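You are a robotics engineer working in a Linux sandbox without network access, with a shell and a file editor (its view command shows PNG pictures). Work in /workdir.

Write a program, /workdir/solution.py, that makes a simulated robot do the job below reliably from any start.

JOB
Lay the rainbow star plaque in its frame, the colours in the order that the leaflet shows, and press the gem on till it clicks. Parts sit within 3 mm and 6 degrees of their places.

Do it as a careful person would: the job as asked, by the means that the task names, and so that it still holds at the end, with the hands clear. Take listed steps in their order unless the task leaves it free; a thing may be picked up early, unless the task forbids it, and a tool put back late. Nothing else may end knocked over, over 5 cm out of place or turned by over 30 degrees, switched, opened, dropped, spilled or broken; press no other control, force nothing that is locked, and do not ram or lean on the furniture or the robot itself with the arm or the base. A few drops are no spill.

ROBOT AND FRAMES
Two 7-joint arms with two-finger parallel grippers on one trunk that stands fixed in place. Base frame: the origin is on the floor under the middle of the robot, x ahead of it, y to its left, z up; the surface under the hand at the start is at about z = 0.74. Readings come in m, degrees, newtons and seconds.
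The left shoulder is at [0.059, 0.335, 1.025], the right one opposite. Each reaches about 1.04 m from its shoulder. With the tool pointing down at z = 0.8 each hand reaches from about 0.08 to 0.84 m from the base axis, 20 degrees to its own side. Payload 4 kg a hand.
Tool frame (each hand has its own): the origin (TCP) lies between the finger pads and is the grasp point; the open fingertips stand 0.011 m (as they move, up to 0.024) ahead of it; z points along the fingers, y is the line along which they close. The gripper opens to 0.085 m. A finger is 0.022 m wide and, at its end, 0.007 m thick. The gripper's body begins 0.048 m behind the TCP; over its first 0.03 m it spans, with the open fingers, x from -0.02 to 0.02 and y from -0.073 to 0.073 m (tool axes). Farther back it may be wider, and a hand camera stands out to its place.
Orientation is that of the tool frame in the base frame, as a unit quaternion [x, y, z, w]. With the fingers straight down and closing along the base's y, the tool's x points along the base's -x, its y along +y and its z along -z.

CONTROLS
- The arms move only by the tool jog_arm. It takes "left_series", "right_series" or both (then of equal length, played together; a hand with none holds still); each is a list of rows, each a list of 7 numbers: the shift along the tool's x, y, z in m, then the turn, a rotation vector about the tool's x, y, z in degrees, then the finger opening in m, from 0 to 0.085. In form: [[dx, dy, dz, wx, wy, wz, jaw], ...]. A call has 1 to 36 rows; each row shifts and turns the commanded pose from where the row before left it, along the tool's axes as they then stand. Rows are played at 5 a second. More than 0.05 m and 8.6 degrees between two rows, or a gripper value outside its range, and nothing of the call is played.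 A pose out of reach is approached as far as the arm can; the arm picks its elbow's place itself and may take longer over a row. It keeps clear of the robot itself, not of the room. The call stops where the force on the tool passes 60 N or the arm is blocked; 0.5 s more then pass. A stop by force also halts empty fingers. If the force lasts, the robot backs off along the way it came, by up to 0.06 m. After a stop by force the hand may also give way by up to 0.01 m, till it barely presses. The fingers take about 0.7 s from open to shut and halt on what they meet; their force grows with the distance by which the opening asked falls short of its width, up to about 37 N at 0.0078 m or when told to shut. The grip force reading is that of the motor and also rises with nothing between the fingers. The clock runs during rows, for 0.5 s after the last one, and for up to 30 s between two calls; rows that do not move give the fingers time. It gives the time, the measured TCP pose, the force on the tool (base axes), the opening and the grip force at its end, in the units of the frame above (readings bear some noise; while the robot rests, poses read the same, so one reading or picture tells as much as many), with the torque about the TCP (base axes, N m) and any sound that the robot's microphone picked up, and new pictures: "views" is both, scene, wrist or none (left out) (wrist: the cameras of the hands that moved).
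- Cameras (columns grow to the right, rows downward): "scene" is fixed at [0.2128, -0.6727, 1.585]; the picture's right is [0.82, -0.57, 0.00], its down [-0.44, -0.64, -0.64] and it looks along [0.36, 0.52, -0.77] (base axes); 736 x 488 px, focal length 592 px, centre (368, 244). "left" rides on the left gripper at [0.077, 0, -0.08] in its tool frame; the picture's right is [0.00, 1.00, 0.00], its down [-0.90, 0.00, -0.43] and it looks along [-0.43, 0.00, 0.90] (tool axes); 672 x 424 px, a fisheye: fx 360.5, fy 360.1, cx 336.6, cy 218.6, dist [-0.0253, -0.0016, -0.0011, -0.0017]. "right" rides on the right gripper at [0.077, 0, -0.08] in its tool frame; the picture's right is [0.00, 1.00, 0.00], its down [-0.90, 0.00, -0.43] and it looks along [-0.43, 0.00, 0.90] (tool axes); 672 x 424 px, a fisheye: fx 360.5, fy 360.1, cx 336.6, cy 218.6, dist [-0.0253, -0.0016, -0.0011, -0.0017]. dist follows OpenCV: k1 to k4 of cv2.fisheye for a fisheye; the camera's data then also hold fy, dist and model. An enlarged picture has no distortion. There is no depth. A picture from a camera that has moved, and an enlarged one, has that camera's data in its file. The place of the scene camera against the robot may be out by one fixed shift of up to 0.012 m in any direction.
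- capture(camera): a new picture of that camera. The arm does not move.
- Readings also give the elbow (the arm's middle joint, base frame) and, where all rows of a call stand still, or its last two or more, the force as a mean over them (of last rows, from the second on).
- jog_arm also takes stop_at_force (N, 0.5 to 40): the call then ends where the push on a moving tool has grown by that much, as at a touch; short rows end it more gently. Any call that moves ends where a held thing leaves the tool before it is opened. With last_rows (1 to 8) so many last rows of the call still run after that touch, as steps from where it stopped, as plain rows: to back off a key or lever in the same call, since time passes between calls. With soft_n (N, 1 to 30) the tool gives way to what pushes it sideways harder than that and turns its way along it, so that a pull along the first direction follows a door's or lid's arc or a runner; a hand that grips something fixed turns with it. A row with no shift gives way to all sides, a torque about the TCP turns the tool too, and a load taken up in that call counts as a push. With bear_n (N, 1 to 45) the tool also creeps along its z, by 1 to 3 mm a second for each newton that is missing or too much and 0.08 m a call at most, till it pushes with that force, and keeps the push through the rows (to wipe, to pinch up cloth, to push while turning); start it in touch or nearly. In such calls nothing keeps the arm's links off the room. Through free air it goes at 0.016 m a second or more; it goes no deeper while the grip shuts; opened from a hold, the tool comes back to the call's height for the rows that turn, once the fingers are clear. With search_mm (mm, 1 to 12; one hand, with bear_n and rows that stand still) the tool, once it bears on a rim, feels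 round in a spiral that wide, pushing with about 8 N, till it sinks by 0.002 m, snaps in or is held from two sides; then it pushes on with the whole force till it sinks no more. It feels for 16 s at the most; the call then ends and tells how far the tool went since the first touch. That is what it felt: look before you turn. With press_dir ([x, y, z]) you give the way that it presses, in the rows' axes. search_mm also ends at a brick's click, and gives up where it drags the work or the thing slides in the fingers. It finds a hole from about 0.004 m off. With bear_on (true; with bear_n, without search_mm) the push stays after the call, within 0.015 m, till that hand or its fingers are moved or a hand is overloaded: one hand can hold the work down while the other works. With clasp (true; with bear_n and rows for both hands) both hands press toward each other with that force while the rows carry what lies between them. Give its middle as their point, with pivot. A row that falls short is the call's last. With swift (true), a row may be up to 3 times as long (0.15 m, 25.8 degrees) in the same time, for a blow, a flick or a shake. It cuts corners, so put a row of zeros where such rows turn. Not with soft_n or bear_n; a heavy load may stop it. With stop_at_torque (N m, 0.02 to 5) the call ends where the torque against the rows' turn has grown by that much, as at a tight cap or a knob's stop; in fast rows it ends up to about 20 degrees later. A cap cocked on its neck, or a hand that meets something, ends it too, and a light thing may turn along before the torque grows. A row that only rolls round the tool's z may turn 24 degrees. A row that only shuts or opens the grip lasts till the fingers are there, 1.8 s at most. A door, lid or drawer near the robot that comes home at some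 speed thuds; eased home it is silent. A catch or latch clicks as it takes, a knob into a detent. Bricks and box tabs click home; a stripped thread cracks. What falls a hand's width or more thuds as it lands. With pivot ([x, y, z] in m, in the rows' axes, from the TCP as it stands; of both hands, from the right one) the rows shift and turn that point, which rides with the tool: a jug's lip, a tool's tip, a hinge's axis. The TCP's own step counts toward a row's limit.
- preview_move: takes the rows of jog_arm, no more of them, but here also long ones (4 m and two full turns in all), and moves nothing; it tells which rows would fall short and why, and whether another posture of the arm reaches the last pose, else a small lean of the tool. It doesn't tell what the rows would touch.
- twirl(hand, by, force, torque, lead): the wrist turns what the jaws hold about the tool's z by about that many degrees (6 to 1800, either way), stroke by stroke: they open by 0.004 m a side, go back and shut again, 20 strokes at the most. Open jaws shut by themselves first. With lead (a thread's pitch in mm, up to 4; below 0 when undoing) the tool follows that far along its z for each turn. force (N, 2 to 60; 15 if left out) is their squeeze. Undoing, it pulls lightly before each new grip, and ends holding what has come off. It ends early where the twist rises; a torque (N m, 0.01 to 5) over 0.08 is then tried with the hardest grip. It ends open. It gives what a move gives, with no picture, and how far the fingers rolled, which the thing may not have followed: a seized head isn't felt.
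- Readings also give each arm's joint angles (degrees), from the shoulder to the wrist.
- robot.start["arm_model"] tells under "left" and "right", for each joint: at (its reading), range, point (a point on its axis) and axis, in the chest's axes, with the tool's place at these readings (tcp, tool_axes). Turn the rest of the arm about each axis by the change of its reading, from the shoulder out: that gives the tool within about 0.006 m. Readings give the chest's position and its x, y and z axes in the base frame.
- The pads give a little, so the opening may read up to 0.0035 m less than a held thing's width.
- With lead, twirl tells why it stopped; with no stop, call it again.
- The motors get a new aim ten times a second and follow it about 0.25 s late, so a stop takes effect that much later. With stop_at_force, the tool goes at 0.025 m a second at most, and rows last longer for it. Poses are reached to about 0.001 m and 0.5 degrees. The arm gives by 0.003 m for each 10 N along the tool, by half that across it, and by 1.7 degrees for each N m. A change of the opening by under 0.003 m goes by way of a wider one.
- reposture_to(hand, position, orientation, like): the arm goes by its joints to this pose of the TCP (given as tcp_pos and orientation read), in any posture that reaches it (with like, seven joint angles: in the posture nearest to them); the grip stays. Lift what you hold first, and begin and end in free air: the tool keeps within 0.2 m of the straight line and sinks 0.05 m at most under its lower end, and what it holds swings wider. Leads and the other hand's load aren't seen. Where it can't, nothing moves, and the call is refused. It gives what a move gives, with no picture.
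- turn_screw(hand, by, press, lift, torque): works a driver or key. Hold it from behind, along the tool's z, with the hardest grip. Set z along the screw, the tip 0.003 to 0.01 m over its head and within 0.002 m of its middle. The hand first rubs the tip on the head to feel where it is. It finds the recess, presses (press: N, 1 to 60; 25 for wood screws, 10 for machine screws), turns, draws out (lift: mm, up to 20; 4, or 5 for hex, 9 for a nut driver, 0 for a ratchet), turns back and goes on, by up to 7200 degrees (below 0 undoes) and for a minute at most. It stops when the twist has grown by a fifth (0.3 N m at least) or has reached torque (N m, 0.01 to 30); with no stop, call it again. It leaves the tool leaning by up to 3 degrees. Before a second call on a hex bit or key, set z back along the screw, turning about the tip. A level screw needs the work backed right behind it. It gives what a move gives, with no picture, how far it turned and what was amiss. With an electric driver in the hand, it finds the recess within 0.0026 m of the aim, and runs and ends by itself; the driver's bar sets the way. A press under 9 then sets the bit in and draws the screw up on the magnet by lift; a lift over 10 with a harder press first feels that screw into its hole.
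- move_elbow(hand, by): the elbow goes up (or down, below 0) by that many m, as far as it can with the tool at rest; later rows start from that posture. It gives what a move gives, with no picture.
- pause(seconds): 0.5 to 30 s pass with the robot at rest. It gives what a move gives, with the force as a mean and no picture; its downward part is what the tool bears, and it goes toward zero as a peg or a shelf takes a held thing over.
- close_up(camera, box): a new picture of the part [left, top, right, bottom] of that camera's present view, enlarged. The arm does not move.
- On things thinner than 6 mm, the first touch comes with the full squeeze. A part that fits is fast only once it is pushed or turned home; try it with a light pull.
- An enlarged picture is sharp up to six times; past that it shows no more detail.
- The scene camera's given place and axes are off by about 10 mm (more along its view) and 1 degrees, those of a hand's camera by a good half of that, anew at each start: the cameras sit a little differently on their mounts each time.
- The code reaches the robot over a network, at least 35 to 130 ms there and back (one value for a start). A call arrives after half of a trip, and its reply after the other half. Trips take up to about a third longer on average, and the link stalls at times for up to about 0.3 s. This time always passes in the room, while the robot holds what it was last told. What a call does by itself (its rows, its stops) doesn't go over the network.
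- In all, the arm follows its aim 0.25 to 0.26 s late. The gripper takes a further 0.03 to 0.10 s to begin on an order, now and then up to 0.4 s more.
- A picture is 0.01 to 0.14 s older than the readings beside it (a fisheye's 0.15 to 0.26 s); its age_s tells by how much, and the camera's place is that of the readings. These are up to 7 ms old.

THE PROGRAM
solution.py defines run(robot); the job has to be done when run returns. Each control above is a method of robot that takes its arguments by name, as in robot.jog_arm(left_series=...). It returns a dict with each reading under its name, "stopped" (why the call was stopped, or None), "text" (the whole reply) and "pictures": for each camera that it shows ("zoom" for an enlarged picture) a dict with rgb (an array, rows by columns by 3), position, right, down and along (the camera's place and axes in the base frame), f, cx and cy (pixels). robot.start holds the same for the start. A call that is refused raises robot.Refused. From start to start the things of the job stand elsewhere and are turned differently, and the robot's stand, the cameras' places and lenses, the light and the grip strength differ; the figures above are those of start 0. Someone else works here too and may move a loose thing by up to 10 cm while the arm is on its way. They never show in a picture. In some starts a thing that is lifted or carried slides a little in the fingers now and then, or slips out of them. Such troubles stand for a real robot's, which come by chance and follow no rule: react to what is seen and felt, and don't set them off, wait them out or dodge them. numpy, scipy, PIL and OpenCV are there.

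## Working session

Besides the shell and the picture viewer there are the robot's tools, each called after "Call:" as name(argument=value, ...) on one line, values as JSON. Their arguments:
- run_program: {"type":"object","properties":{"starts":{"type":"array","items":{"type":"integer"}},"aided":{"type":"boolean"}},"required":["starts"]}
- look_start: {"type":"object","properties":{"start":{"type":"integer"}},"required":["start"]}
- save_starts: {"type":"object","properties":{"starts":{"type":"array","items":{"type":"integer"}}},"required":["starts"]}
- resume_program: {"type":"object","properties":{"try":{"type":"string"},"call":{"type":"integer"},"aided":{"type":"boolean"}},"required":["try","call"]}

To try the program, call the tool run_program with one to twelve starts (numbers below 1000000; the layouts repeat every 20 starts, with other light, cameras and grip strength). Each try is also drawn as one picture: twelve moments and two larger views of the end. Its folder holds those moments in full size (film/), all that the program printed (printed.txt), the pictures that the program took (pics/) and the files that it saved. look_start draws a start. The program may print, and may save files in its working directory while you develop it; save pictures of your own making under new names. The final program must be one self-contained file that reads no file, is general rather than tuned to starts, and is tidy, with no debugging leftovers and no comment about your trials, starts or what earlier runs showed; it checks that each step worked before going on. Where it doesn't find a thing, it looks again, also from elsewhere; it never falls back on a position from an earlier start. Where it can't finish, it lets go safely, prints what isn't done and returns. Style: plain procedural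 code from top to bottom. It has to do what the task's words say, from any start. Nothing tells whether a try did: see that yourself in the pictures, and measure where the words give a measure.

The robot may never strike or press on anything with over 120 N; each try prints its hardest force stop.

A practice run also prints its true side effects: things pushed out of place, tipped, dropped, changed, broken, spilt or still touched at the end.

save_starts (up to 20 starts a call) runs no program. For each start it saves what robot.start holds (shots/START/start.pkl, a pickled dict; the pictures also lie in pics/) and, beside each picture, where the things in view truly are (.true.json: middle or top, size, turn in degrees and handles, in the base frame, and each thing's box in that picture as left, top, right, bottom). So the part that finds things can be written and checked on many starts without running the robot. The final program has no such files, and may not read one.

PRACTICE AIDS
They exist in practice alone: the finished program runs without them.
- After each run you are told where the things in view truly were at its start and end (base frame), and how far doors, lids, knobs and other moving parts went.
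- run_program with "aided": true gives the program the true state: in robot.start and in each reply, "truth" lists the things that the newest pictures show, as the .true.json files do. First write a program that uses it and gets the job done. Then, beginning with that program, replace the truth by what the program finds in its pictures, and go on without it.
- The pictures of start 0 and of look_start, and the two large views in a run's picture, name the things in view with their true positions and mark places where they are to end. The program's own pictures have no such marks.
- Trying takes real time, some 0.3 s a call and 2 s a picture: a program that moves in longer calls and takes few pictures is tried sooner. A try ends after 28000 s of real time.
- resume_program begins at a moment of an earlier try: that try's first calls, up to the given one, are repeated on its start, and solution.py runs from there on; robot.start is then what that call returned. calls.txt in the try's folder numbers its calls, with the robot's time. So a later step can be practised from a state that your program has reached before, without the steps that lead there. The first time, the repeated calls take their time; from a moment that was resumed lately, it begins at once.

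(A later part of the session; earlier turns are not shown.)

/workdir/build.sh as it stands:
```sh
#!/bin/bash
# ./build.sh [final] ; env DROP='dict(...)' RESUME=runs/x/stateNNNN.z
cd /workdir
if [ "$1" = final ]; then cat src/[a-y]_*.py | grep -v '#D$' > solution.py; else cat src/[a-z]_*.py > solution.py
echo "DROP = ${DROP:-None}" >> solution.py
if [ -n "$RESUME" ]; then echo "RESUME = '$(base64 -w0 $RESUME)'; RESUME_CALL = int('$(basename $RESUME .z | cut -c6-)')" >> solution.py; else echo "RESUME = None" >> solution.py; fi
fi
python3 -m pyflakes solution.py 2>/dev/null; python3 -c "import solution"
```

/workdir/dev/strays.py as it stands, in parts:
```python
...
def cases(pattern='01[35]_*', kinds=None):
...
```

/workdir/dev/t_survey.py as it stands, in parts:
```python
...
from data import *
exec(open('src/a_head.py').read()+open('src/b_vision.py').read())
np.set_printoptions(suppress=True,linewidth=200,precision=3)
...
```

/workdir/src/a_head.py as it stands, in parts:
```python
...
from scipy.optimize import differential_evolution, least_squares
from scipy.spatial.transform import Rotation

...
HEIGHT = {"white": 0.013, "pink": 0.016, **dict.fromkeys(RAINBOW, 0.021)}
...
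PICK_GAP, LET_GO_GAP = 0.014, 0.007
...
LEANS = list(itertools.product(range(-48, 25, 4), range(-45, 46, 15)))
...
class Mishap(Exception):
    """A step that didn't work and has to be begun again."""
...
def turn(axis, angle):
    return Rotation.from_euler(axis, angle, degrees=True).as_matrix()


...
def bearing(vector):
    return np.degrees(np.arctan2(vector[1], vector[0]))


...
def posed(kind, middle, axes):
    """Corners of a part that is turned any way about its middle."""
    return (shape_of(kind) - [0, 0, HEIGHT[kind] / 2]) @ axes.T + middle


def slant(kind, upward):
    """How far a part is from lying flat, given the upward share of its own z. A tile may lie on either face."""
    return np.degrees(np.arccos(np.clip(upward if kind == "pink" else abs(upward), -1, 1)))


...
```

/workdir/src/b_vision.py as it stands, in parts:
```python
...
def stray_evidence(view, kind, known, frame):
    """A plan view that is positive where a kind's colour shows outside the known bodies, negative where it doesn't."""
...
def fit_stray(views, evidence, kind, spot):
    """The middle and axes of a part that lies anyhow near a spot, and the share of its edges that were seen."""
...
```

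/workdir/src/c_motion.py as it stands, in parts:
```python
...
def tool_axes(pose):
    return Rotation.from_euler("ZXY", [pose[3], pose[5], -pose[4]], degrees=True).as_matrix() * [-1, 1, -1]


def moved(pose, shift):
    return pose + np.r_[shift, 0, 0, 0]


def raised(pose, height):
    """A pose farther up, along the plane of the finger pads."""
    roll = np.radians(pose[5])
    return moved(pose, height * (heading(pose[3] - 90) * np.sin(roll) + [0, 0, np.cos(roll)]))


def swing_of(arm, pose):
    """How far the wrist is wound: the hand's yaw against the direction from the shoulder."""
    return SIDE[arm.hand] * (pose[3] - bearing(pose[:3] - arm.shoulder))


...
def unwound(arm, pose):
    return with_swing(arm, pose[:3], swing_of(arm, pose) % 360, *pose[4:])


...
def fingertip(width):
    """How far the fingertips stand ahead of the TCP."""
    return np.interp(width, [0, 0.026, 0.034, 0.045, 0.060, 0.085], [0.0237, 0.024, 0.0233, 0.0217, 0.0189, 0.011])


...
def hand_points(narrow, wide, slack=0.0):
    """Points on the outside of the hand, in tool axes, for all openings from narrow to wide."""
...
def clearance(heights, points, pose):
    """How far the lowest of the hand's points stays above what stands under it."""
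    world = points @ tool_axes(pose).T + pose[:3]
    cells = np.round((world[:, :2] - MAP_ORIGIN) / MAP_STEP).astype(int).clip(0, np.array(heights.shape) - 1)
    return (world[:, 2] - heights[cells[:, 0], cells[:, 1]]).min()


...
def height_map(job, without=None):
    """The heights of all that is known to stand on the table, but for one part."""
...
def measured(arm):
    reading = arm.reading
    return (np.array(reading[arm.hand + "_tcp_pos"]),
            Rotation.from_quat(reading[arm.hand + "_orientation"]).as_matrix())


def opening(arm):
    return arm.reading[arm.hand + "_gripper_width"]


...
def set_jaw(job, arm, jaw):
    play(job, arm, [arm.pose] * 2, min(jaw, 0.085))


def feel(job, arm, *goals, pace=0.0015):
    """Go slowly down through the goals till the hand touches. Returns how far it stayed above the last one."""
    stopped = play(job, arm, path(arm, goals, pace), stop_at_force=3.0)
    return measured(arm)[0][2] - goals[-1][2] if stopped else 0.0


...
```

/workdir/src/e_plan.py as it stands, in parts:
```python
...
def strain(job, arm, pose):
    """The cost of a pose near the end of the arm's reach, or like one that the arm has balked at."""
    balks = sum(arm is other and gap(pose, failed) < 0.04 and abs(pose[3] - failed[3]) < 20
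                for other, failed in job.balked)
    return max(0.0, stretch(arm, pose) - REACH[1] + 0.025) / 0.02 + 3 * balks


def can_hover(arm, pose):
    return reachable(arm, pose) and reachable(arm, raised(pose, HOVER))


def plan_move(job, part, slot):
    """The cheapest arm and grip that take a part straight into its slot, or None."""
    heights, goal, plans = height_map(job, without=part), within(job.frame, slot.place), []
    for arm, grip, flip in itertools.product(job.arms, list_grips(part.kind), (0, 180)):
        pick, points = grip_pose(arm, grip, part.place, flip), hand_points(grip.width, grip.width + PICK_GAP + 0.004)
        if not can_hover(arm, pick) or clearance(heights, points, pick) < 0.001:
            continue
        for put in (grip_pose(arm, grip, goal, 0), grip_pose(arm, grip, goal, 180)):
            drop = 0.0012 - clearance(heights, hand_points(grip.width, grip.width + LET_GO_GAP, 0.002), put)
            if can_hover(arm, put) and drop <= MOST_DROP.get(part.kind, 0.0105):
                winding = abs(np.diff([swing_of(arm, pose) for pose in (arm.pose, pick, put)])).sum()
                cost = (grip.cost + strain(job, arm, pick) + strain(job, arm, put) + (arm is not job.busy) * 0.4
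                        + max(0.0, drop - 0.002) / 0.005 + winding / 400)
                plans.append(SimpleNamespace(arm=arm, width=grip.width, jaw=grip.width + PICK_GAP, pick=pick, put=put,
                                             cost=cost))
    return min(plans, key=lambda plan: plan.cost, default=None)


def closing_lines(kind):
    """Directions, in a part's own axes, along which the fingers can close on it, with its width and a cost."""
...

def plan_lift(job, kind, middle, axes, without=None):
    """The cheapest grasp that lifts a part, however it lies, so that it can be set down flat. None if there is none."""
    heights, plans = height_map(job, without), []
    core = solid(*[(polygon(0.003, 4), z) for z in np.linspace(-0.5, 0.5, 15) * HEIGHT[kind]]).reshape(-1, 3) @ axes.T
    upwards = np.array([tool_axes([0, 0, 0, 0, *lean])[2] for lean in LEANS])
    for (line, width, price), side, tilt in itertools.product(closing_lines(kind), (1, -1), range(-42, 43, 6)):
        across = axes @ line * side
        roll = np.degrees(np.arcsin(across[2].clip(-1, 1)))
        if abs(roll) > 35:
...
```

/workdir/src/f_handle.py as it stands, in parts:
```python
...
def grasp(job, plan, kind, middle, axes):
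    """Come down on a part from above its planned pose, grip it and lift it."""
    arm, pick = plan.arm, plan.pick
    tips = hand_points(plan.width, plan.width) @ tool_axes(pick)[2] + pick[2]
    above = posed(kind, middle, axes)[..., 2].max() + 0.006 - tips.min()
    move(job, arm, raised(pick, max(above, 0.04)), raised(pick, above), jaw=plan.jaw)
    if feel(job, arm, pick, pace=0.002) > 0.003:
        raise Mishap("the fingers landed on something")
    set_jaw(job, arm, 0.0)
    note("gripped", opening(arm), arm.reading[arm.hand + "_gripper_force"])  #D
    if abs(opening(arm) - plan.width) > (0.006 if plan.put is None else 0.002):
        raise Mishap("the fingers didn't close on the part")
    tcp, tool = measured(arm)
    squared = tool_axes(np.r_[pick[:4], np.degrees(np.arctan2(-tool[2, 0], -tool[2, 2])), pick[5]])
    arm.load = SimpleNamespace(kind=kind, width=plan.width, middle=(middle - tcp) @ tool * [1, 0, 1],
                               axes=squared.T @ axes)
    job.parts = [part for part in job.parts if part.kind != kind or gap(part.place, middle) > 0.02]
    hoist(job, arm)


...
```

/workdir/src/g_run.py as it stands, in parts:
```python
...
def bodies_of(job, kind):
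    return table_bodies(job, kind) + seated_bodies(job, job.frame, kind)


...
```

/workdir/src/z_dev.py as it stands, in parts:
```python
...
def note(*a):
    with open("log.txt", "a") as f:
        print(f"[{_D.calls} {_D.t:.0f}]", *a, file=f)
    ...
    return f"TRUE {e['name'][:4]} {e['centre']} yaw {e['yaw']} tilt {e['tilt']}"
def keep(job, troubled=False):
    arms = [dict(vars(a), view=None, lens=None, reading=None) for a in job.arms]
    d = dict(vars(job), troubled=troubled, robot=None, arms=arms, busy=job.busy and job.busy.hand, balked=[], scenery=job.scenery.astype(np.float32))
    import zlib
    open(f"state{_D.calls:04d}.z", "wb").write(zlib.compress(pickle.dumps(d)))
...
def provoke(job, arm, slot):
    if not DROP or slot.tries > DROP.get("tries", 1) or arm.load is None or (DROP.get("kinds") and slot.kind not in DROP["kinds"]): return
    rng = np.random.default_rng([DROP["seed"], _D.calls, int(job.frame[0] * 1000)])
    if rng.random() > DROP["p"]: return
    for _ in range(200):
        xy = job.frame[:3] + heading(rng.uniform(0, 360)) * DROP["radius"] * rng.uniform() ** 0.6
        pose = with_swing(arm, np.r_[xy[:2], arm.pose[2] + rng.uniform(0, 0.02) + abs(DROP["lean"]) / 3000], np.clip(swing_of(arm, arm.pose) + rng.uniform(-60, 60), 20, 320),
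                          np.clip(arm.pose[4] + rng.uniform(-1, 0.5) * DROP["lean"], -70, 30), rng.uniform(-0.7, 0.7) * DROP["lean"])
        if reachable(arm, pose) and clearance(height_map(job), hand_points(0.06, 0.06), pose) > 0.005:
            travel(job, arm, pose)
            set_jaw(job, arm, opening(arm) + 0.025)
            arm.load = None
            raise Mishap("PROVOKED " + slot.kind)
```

```bash
cd /workdir && python3 - <<'E'
p='src/e_plan.py'; s=open(p).read()
old=s[s.index("def plan_lift("):]
new='''def list_pinches(kind, middle, axes, skews):
    """Ways to get a part, however it lies, between the pads. A skewed one turns the part as the fingers close."""
    hull = ConvexHull(posed(kind, 0, np.eye(3)).reshape(-1, 3)).equations
    grid = np.mgrid[-15:16, -10:11, -7:8].reshape(3, -1).T * [0.002, 0.002, HEIGHT[kind] / 15]
    upwards = np.array([tool_axes([0, 0, 0, 0, *lean])[2] for lean in LEANS])
    shifts, depths = np.mgrid[-15:16:3, -14:11:2].reshape(2, -1, 1) / 1000

    def inside(points):
        return (points @ hull[:, :3].T + hull[:, 3]).max(1) < 0

    def covered(points):
        return (abs(points[:, 0] - shifts) < 0.011) & (points[:, 2] < depths)

    body = grid[inside(grid)]
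    for line, width, price in closing_lines(kind):
        half, patch = line * (width / 2 - 0.0015), body[abs(body @ line) < 0.001]
        patch = patch[inside(patch + half) & inside(patch - half)]
        for side, skew, tilt in itertools.product((1, -1), skews, range(-42, 43, 6)):
            across = axes @ line * side
            pose = np.r_[middle, bearing(across) - 90, tilt, np.degrees(np.arcsin(across[2].clip(-1, 1))) + skew]
            if abs(pose[5]) > 35:
                continue
            tool = tool_axes(pose)
            into_tool, held = axes.T @ tool, tool @ tool_axes(pose - [0, 0, 0, 0, 0, skew]).T @ axes
            bites = np.min([covered((patch + end) @ into_tool).mean(1) for end in (half, -half)], 0) * HEIGHT[kind]
            cost = (price + (abs(tilt) / 20) ** 1.5 + (pose[5] / 20) ** 2 + abs(skew) / 8
                    + slant(kind, upwards @ (held[:, 2] @ tool)).min() / 8)
            points = body @ into_tool
            for bite, shift, depth, gripped in zip(bites, shifts[:, 0], depths[:, 0], covered(points)):
                if bite > 0.002:
                    low, high = points[gripped, 1].min() - 0.001, points[gripped, 1].max() + 0.001
                    pick = moved(pose, tool @ [shift, (low + high) / 2, depth - fingertip(width)])
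                    total = cost + abs(shift) / 0.006 + 2.5 * abs(0.009 / bite - 1)
                    for room, extra in ((PICK_GAP, 0.0), (PICK_GAP / 2, 1.5)):
                        yield SimpleNamespace(width=width, jaw=round(max(width, high - low) + room, 3), pick=pick,
                                              put=None, axes=held, cost=total + extra)


def plan_lift(job, kind, middle, axes, without=None):
    """The cheapest grasp that lifts a part, however it lies, so that it can be set down flat. None if there is none."""
    heights, plans = height_map(job, without), []
    for skews in ([0], [-26, -13, 13, 26]):
        for pinch in sorted(list_pinches(kind, middle, axes, skews), key=lambda pinch: pinch.cost):
            if any(plan.cost < pinch.cost for plan in plans):
                break
            points = hand_points(pinch.width, pinch.jaw + 0.001)
            if all(clearance(heights, points, raised(pinch.pick, up)) > 0.0005 for up in (0, 0.01, 0.03)):
                for arm in job.arms:
                    pick = unwound(arm, pinch.pick)
                    cost = (pinch.cost + strain(job, arm, pick) + (arm is not job.busy) * 0.4
                            + abs(swing_of(arm, pick) - swing_of(arm, arm.pose)) / 200)
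                    if can_hover(arm, pick):
                        plans.append(SimpleNamespace(**dict(vars(pinch), arm=arm, pick=pick, cost=cost)))
        if any(plan.cost < 8 for plan in plans):
            break
    return min(plans, key=lambda plan: plan.cost, default=None)
'''
s=s.replace(old,new)
open(p,'w').write(s)
p='src/a_head.py'; s=open(p).read()
s=s.replace("from scipy.spatial.transform","from scipy.spatial import ConvexHull\nfrom scipy.spatial.transform")
open(p,'w').write(s)
E
./build.sh; cd dev; cat > t_pl.py <<'E'
from strays import *
import zlib,time
def state(d,call):
    fs=sorted(glob.glob(f'/workdir/runs/{d}/state*.z')); f=[f for f in fs if int(f[-6:-2])<=call][-1]
    s=pickle.loads(zlib.decompress(open(f,'rb').read())); job=NS(**s); job.arms=[NS(**a) for a in s['arms']]; job.busy=job.arms[0]; return job
if __name__=='__main__':
  seen=set()
  for c in cases(sys.argv[1]):
    key=(c.d,c.kind,tuple(c.t['centre']))
    if c.dist>.022 or key in seen or len(sys.argv)>2 and str(c.call) not in sys.argv[2:]: continue
    seen.add(key)
    job=state(c.d,c.call); job.frame=c.vs[-1][1]['frame']
    views=[v for v,_ in c.vs]
    ev=[S.stray_evidence(v,c.kind,S.bodies_of(job,c.kind),job.frame) for v in views]
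    m,a,sh=S.fit_stray(views,ev,c.kind,c.spot); t=time.time()
    p=S.plan_lift(job,c.kind,m,a)
    print(c.d,c.call,c.kind,c.t['tilt'],round(sh,2),p and (p.arm.hand,p.width,p.jaw,((p.pick[:3]-m)*1000).round().tolist(),p.pick[3:].round().tolist(),round(p.cost,1),'skew',round(np.degrees(np.arccos(min(1,(np.trace(p.axes.T@a)-1)/2))))),round(time.time()-t,1),flush=True)
E
python3 t_pl.py '018_start1*' > /tmp/a.txt & python3 t_pl.py '018_start[23]'; wait; cat /tmp/a.txt
```

```text
018_start2 36 white 9 0.77 ('left', 0.0341, np.float64(0.049), [0.0, -0.0, 21.0], [38.0, 0.0, 1.0], np.float64(0.6), 'skew', 0) 1.2
018_start2 107 white 0 0.84 ('left', 0.0341, np.float64(0.049), [-0.0, -0.0, 21.0], [-5.0, 0.0, 1.0], np.float64(0.1), 'skew', 0) 1.1
018_start2 189 white 140 0.76 ('right', 0.0341, np.float64(0.052), [2.0, 3.0, 19.0], [-86.0, 0.0, -6.0], np.float64(4.5), 'skew', 13) 4.9
018_start3 114 white 180 0.66 ('left', 0.0341, np.float64(0.049), [6.0, 2.0, 23.0], [14.0, 0.0, -0.0], np.float64(3.2), 'skew', 0) 1.5
018_start3 178 white 86 0.75 ('left', 0.0341, np.float64(0.049), [4.0, 10.0, 18.0], [259.0, 30.0, -8.0], np.float64(4.2), 'skew', 0) 0.8
018_start3 208 white 17 0.65 ('left', 0.0341, np.float64(0.049), [-5.0, 4.0, 21.0], [-22.0, 0.0, -5.0], np.float64(2.3), 'skew', 0) 1.5
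018_start3 251 red 18 0.87 ('left', 0.0341, np.float64(0.049), [-1.0, 3.0, 23.0], [75.0, 0.0, -5.0], np.float64(0.7), 'skew', 0) 1.7
018_start3 306 yellow 31 0.67 ('left', 0.0341, np.float64(0.049), [-7.0, -0.0, 28.0], [93.0, 0.0, -15.0], np.float64(4.1), 'skew', 0) 1.8
018_start3 385 purple 0 0.82 ('left', 0.0341, np.float64(0.049), [0.0, -0.0, 25.0], [85.0, 0.0, 1.0], np.float64(0.3), 'skew', 0) 1.5
018_start3 429 pink 0 0.76 ('left', 0.0255, 0.04, [0.0, -0.0, 22.0], [0.0, 0.0, 1.0], np.float64(0.2), 'skew', 0) 1.6
018_start3 448 pink 0 0.74 None 21.2
018_start16 36 white 9 0.75 ('left', 0.0341, np.float64(0.049), [-0.0, 0.0, 21.0], [62.0, 0.0, -1.0], np.float64(0.6), 'skew', 0) 1.6
018_start16 80 white 0 0.8 ('left', 0.0341, np.float64(0.049), [-0.0, -0.0, 23.0], [-13.0, 0.0, 1.0], np.float64(1.1), 'skew', 0) 1.2
018_start16 194 white 22 0.74 ('right', 0.0341, np.float64(0.049), [2.0, -1.0, 27.0], [-283.0, 0.0, 5.0], np.float64(7.8), 'skew', 0) 2.0
018_start17 37 white 0 0.83 ('left', 0.0341, np.float64(0.049), [0.0, -0.0, 21.0], [255.0, 0.0, -1.0], np.float64(0.2), 'skew', 0) 1.2
018_start17 109 white 180 0.76 ('left', np.float64(0.0612), np.float64(0.076), [0.0, -0.0, 19.0], [45.0, 0.0, 0.0], np.float64(4.0), 'skew', 0) 1.8
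018_start17 166 white 13 0.72 ('left', 0.0341, np.float64(0.049), [-3.0, -0.0, 21.0], [140.0, -6.0, -5.0], np.float64(0.5), 'skew', 0) 1.2
018_start17 238 yellow 90 0.86 ('left', 0.0341, np.float64(0.061), [-2.0, 4.0, 17.0], [3.0, 6.0, -4.0], np.float64(8.3), 'skew', 26) 5.6
018_start17 324 blue 0 0.46 ('left', 0.0341, np.float64(0.049), [-3.0, 3.0, 27.0], [269.0, 0.0, 7.0], np.float64(2.5), 'skew', 0) 2.1
018_start17 396 pink 0 0.75 None 20.9
```

```bash
cd /workdir && python3 - <<'E'
p='src/f_handle.py'; s=open(p).read()
old=s[s.index("    if feel(job, arm, pick, pace=0.002) > 0.003:"):s.index("    tcp, tool = measured(arm)\n    squared")]
new='''    if feel(job, arm, pick, pace=0.002) < 0.003:
        set_jaw(job, arm, 0.0)
    note("gripped", opening(arm), arm.reading[arm.hand + "_gripper_force"])  #D
    if arm.jaw or abs(opening(arm) - plan.width) > (0.006 if plan.put is None else 0.002):
        if plan.put is None:
            job.balked.append((arm, pick))
        raise Mishap("the fingers didn't close on the part")
'''
s=s.replace(old,new)
s=s.replace("axes=squared.T @ axes)","axes=squared.T @ plan.axes)")
open(p,'w').write(s)
p='src/e_plan.py'; s=open(p).read()
s=s.replace('''pick=pick, put=put,
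                                             cost=cost))''','''pick=pick, put=put,
                                             axes=turn("z", part.place[3]), cost=cost))''')
open(p,'w').write(s)
E
ls runs/018_start16/state018* runs/018_start2/state018*; sed -n 186p runs/018_start16/calls.txt; grep "^\[186 " runs/018_start16/log.txt | cut -c1-100; RESUME=runs/018_start16/state0186.z ./build.sh
```

```text
runs/018_start16/state0186.z
runs/018_start2/state0181.z
runs/018_start2/state0189.z
186 621.6 s jog_arm
[186 622]   mv r [ 0.64  -0.11   0.833  1.125 -3.834 -6.614] [-0.2 -0.3 -0.1] [-0.1  0.1 -0.1] w 0.0
[186 622] MISHAP PROVOKED white
```

```bash
cd /workdir && sed -i 's/^def keep(job, troubled=False):/def keep(job, troubled=False):\n    if UNTIL and sum(s.actual is not None for s in job.slots) >= UNTIL: raise Exception("until")/' src/z_dev.py && sed -i 's/^echo "DROP = .*/&; echo "UNTIL = ${UNTIL:-None}" >> solution.py/' build.sh && UNTIL=6 RESUME=runs/018_start16/state0186.z ./build.sh; tail -3 solution.py | cut -c1-80
```

```text
DROP = None
UNTIL = 6
RESUME = 'eJzs2AncpXP1AHA7SaGEyl+Jf4lCJSqe59xCiuxL8rcNM8wwDLPYs5V9InlRKksqQiJLKh
```

Call:
resume_program(try="018_start16", call=186, aided=true)

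```text
start 16: the program crashed; ended at 739 s after 37 calls; force stops 0; side effects: none; picture: runs/019_start16/film.png
truly, at the start (base frame, m): plaque frame middle [0.606, -0.059, 0.759], turned -90.0 degrees; low diamond tile middle [0.514, 0.084, 0.746], turned -35.0 degrees; tall diamond tile middle [0.609, 0.253, 0.75], turned 176.0 degrees; low diamond tile middle [0.4, 0.078, 0.746], turned 100.0 degrees; tall diamond tile middle [0.732, -0.389, 0.75], turned -79.0 degrees; low diamond tile middle [0.554, 0.183, 0.746], turned -10.0 degrees; tall diamond tile middle [0.47, 0.183, 0.75], turned 64.0 degrees; low diamond tile middle [0.446, -0.156, 0.746], turned -108.0 degrees; tall diamond tile middle [0.649, -0.249, 0.75], turned -110.0 degrees; low diamond tile middle [0.48, -0.249, 0.746], turned -108.0 degrees; tall diamond tile middle [0.669, 0.164, 0.75], turned 23.0 degrees; low diamond tile middle [0.559, -0.322, 0.746], turned 92.0 degrees; tall diamond tile middle [0.336, -0.271, 0.75], turned 41.0 degrees; centre gem middle [0.556, -0.246, 0.748], turned 77.0 degrees; faceted bead middle [0.509, 0.324, 0.76], turned -90.0 degrees; large bead middle [0.559, 0.324, 0.763], turned -90.0 degrees
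truly, at the end (base frame, m): plaque frame middle [0.606, -0.061, 0.759], turned -87.0 degrees; low diamond tile middle [0.655, -0.029, 0.756], turned -56.0 degrees; tall diamond tile middle [0.609, 0.253, 0.75], turned 176.0 degrees; low diamond tile middle [0.609, -0.121, 0.756], turned 3.0 degrees; tall diamond tile middle [0.732, -0.389, 0.75], turned -79.0 degrees; low diamond tile middle [0.552, -0.034, 0.756], turned 63.0 degrees; tall diamond tile middle [0.47, 0.183, 0.75], turned 64.0 degrees; low diamond tile middle [0.659, -0.088, 0.756], turned 63.0 degrees; tall diamond tile middle [0.649, -0.249, 0.75], turned -110.0 degrees; low diamond tile middle [0.555, -0.094, 0.756], turned -57.0 degrees; tall diamond tile middle [0.669, 0.164, 0.75], turned 23.0 degrees; low diamond tile middle [0.602, -0.001, 0.756], turned 3.0 degrees; tall diamond tile middle [0.336, -0.271, 0.75], turned 41.0 degrees; centre gem middle [0.556, -0.246, 0.748], turned 77.0 degrees; leaflet middle [0.854, -0.045, 0.873], turned -95.0 degrees; round bead middle [0.509, 0.376, 0.76], turned -90.0 degrees
Traceback (most recent call last):
  File "solution.py", line 1541, in run
    keep(job)  #D
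    ~~~~^^^^^
  File "solution.py", line 1593, in keep
    if UNTIL and sum(s.actual is not None for s in job.slots) >= UNTIL: raise Exception("until")
                                                                        ^^^^^^^^^^^^^^^^^^^^^^^^
Exception: until
```

```bash
cd /workdir; python3 dev/sumlog.py runs/019* | head -12 | cut -c1-330; UNTIL=6 RESUME=runs/018_start2/state0181.z ./build.sh
```

```text
runs/019_start16 [223 739] in T1 STRAY white [ 0.624 -0.096 0.764] -70 20 0.75 TRUE low [0.624, -0.096, 0.764] yaw 110.0 tilt 22 lift(w0.034 t0 r6 c7.35) aside(t20 r0 s1) T0 wh (0.4,-0.2,0°,1.0)
Exception: until
```

Call:
resume_program(try="018_start2", call=181, aided=true)

```text
start 2: the program crashed; ended at 703 s after 36 calls; force stops 0; side effects: none; picture: runs/020_start2/film.png
truly, at the start (base frame, m): plaque frame middle [0.629, -0.036, 0.759], turned -98.0 degrees; low diamond tile middle [0.399, 0.088, 0.746], turned 139.0 degrees; tall diamond tile middle [0.611, 0.164, 0.75], turned -102.0 degrees; low diamond tile middle [0.681, 0.154, 0.746], turned -91.0 degrees; tall diamond tile middle [0.523, -0.289, 0.75], turned -92.0 degrees; low diamond tile middle [0.355, 0.169, 0.746], turned 179.0 degrees; tall diamond tile middle [0.521, 0.19, 0.75], turned -26.0 degrees; low diamond tile middle [0.39, -0.038, 0.746], turned 73.0 degrees; tall diamond tile middle [0.715, -0.335, 0.75], turned 125.0 degrees; low diamond tile middle [0.468, -0.186, 0.746], turned -136.0 degrees; tall diamond tile middle [0.621, 0.298, 0.75], turned -41.0 degrees; low diamond tile middle [0.629, -0.343, 0.746], turned 127.0 degrees; tall diamond tile middle [0.481, -0.079, 0.75], turned -153.0 degrees; centre gem middle [0.469, 0.084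, 0.748], turned 172.0 degrees; faceted bead middle [0.509, 0.374, 0.76], turned -90.0 degrees; large bead middle [0.559, 0.374, 0.763], turned -90.0 degrees
truly, at the end (base frame, m): plaque frame middle [0.628, -0.037, 0.759], turned -99.0 degrees; low diamond tile middle [0.572, -0.058, 0.756], turned -69.0 degrees; tall diamond tile middle [0.611, 0.164, 0.75], turned -102.0 degrees; low diamond tile middle [0.685, -0.015, 0.756], turned -69.0 degrees; tall diamond tile middle [0.523, -0.289, 0.75], turned -92.0 degrees; low diamond tile middle [0.638, 0.023, 0.756], turned 171.0 degrees; tall diamond tile middle [0.521, 0.19, 0.75], turned -26.0 degrees; low diamond tile middle [0.619, -0.096, 0.756], turned -9.0 degrees; tall diamond tile middle [0.715, -0.335, 0.75], turned 125.0 degrees; low diamond tile middle [0.675, -0.074, 0.756], turned -129.0 degrees; tall diamond tile middle [0.621, 0.298, 0.75], turned -41.0 degrees; low diamond tile middle [0.581, 0.001, 0.756], turned -129.0 degrees; tall diamond tile middle [0.481, -0.079, 0.75], turned -153.0 degrees; centre gem middle [0.469, 0.084, 0.748], turned 172.0 degrees; leaflet middle [0.856, -0.043, 0.873], turned -87.0 degrees; faceted bead middle [0.509, 0.374, 0.76], turned -90.0 degrees
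Traceback (most recent call last):
  File "solution.py", line 1541, in run
    keep(job)  #D
    ~~~~^^^^^
  File "solution.py", line 1593, in keep
    if UNTIL and sum(s.actual is not None for s in job.slots) >= UNTIL: raise Exception("until")
                                                                        ^^^^^^^^^^^^^^^^^^^^^^^^
Exception: until
```

```bash
cd /workdir; python3 dev/sumlog.py runs/020* | head -12 | cut -c1-330
```

```text
runs/020_start2 [217 703] in T1 STRAY white [ 0.621 -0.072 0.765] -44 39 0.74 TRUE low [0.621, -0.072, 0.765] yaw 136.0 tilt 140 lift(w0.034 t0 r-6 c4.11) aside(t-36 r0 s1) T0 wh (-0.5,0.0,-0°,1.0)
Exception: until
```

```bash
cd /workdir && ls runs | tail -4 && sed -n '/^def lay_flat/,/^def free_hand/p' src/g_run.py && ls runs/018_start3/state04[01]* runs/016_start18/state0[12]9* runs/016_start18/state020* 2>/dev/null
```

```text
018_start2
018_start3
019_start16
020_start2
def lay_flat(job, kind):
    """Make sure that the next part of a kind lies flat and free. The gem may need several turns to get upright."""
    for _ in range(5 if kind == "pink" else 1):
        part = choose_part(job, kind)
        forget(job, part)
        if not rescue(job, kind, part.place[:3] + [0, 0, HEIGHT[kind] / 2]):
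            return


def free_hand(job):
runs/016_start18/state0201.z
runs/018_start3/state0401.z
runs/018_start3/state0414.z
```

```bash
cd /workdir && sed -i 's/np.clip(arm.pose\[4\] + rng.uniform(-1, 0.5) \* DROP\["lean"\], -70, 30)/DROP.get("tilt") or np.clip(arm.pose[4] + rng.uniform(-1, 0.5) * DROP["lean"], -70, 30)/' src/z_dev.py && DROP='dict(p=1,radius=0.15,lean=60,tilt=-75,seed=1,kinds=["pink"],tries=2)' RESUME=runs/016_start18/state0201.z ./build.sh; grep -c 'DROP.get("tilt")' solution.py
```

```text
1
```

Call:
resume_program(try="016_start18", call=201, aided=true)

```text
start 18: the program ran to its end; ended at 1149 s after 116 calls; force stops 0; side effects: none; picture: runs/021_start18/film.png
truly, at the start (base frame, m): plaque frame middle [0.608, 0.082, 0.759], turned -95.0 degrees; low diamond tile middle [0.546, 0.27, 0.746], turned -142.0 degrees; tall diamond tile middle [0.631, 0.248, 0.75], turned -114.0 degrees; low diamond tile middle [0.417, 0.243, 0.746], turned -144.0 degrees; tall diamond tile middle [0.495, -0.079, 0.75], turned -102.0 degrees; low diamond tile middle [0.534, 0.38, 0.746], turned -39.0 degrees; tall diamond tile middle [0.409, 0.158, 0.75], turned 14.0 degrees; low diamond tile middle [0.588, -0.116, 0.746], turned -43.0 degrees; tall diamond tile middle [0.513, -0.23, 0.75], turned -17.0 degrees; low diamond tile middle [0.811, -0.201, 0.746], turned -88.0 degrees; tall diamond tile middle [0.632, 0.341, 0.75], turned -73.0 degrees; low diamond tile middle [0.695, -0.141, 0.746], turned 6.0 degrees; tall diamond tile middle [0.381, 0.076, 0.75], turned 147.0 degrees; centre gem middle [0.456, 0.06, 0.748], turned -105.0 degrees; letter k block middle [0.584, -0.305, 0.753], turned -90.0 degrees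; letter t block middle [0.664, -0.305, 0.753], turned -86.0 degrees
truly, at the end (base frame, m): plaque frame middle [0.605, 0.083, 0.759], turned -96.0 degrees; low diamond tile middle [0.66, 0.108, 0.756], turned 114.0 degrees; tall diamond tile middle [0.64, 0.079, 0.76], turned 174.0 degrees; low diamond tile middle [0.549, 0.058, 0.756], turned 114.0 degrees; tall diamond tile middle [0.619, 0.052, 0.76], turned -66.0 degrees; low diamond tile middle [0.555, 0.119, 0.756], turned -126.0 degrees; tall diamond tile middle [0.583, 0.054, 0.76], turned 54.0 degrees; low diamond tile middle [0.654, 0.048, 0.756], turned 54.0 degrees; tall diamond tile middle [0.569, 0.087, 0.76], turned -6.0 degrees; low diamond tile middle [0.611, 0.143, 0.756], turned -6.0 degrees; tall diamond tile middle [0.59, 0.116, 0.76], turned -66.0 degrees; low diamond tile middle [0.599, 0.023, 0.756], turned -6.0 degrees; tall diamond tile middle [0.625, 0.112, 0.76], turned -126.0 degrees; centre gem middle [0.605, 0.083, 0.779], turned -57.0 degrees; thumb nut middle [0.484, -0.365, 0.745], turned -90.0 degrees; faceted bead middle [0.509, 0.474, 0.76], turned -90.0 degrees
Done: all twelve tiles lie in the frame and the gem has clicked on.
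```

```bash
cd /workdir; python3 dev/sumlog.py runs/021* | head -14 | cut -c1-600
```

```text
runs/021_start18 [317 1147] s T0 <thud> 
 !![209] PROVOKED pink; T0 STRAY pink [ 0.599 -0.024 0.748] 158 1 0.82 TRUE cent [0.599, -0.024, 0.748] yaw -28.0 tilt 0 
 !![224] PROVOKED pink; T1 STRAY pink [0.695 0.01 0.749] 174 130 0.67 TRUE cent [0.695, 0.01, 0.75] yaw -157.0 tilt 134 lift(w0.025 t0 r6 c11.97) aside(t-48 r0 s82) T0 STRAY pink [ 0.543 -0.053 0.747] -170 177 0.78 TRUE cent [0.544, -0.053, 0.748] yaw -140.0 tilt 180 lift(w0.025 t30 r-1 c14.38) aside(t-48 r-15 s99) STRAY pink [0.456 0.061 0.753] -127 86 0.75 TRUE cent [0.456, 0.061, 0.752] yaw -95.0 tilt 87 lift(w0.025 t30 r-9 c3.66) aside(t-48 r0 s7) STRAY pink [0.45 0. 0.748] 5 3 0.75 TRUE cent [0.45, 0.0, 0.748] yaw -37.0 tilt 0 gem [0.082 1.793 8.241] False <snap> gem 10 [ 0.382 -0.207 -0.
Done: all twelve tiles lie in the frame and the gem has clicked on.
```

```bash
cd /workdir && cat build.sh && wc -l src/*.py && ./build.sh final && wc -l solution.py && awk 'length>120' solution.py | head; python3 -m pyflakes solution.py
```

```text
#!/bin/bash
# ./build.sh [final] ; env DROP='dict(...)' RESUME=runs/x/stateNNNN.z
cd /workdir
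if [ "$1" = final ]; then cat src/[a-y]_*.py | grep -v '#D$' > solution.py; else cat src/[a-z]_*.py > solution.py
echo "DROP = ${DROP:-None}" >> solution.py; echo "UNTIL = ${UNTIL:-None}" >> solution.py
if [ -n "$RESUME" ]; then echo "RESUME = '$(base64 -w0 $RESUME)'; RESUME_CALL = int('$(basename $RESUME .z | cut -c6-)')" >> solution.py; else echo "RESUME = None" >> solution.py; fi
fi
python3 -m pyflakes solution.py 2>/dev/null; python3 -c "import solution"
  125 src/a_head.py
  417 src/b_vision.py
  255 src/c_motion.py
  202 src/d_survey.py
  118 src/e_plan.py
  256 src/f_handle.py
  186 src/g_run.py
   63 src/z_dev.py
 1622 total
1528 solution.py
    return fit_flat(views[0], shape_of("frame"), np.insert(numbers, 2, TABLE), (0.001, 0.001), (0.0004, 0.0004, 1, 0.003))
python3.13: No module named pyflakes
```

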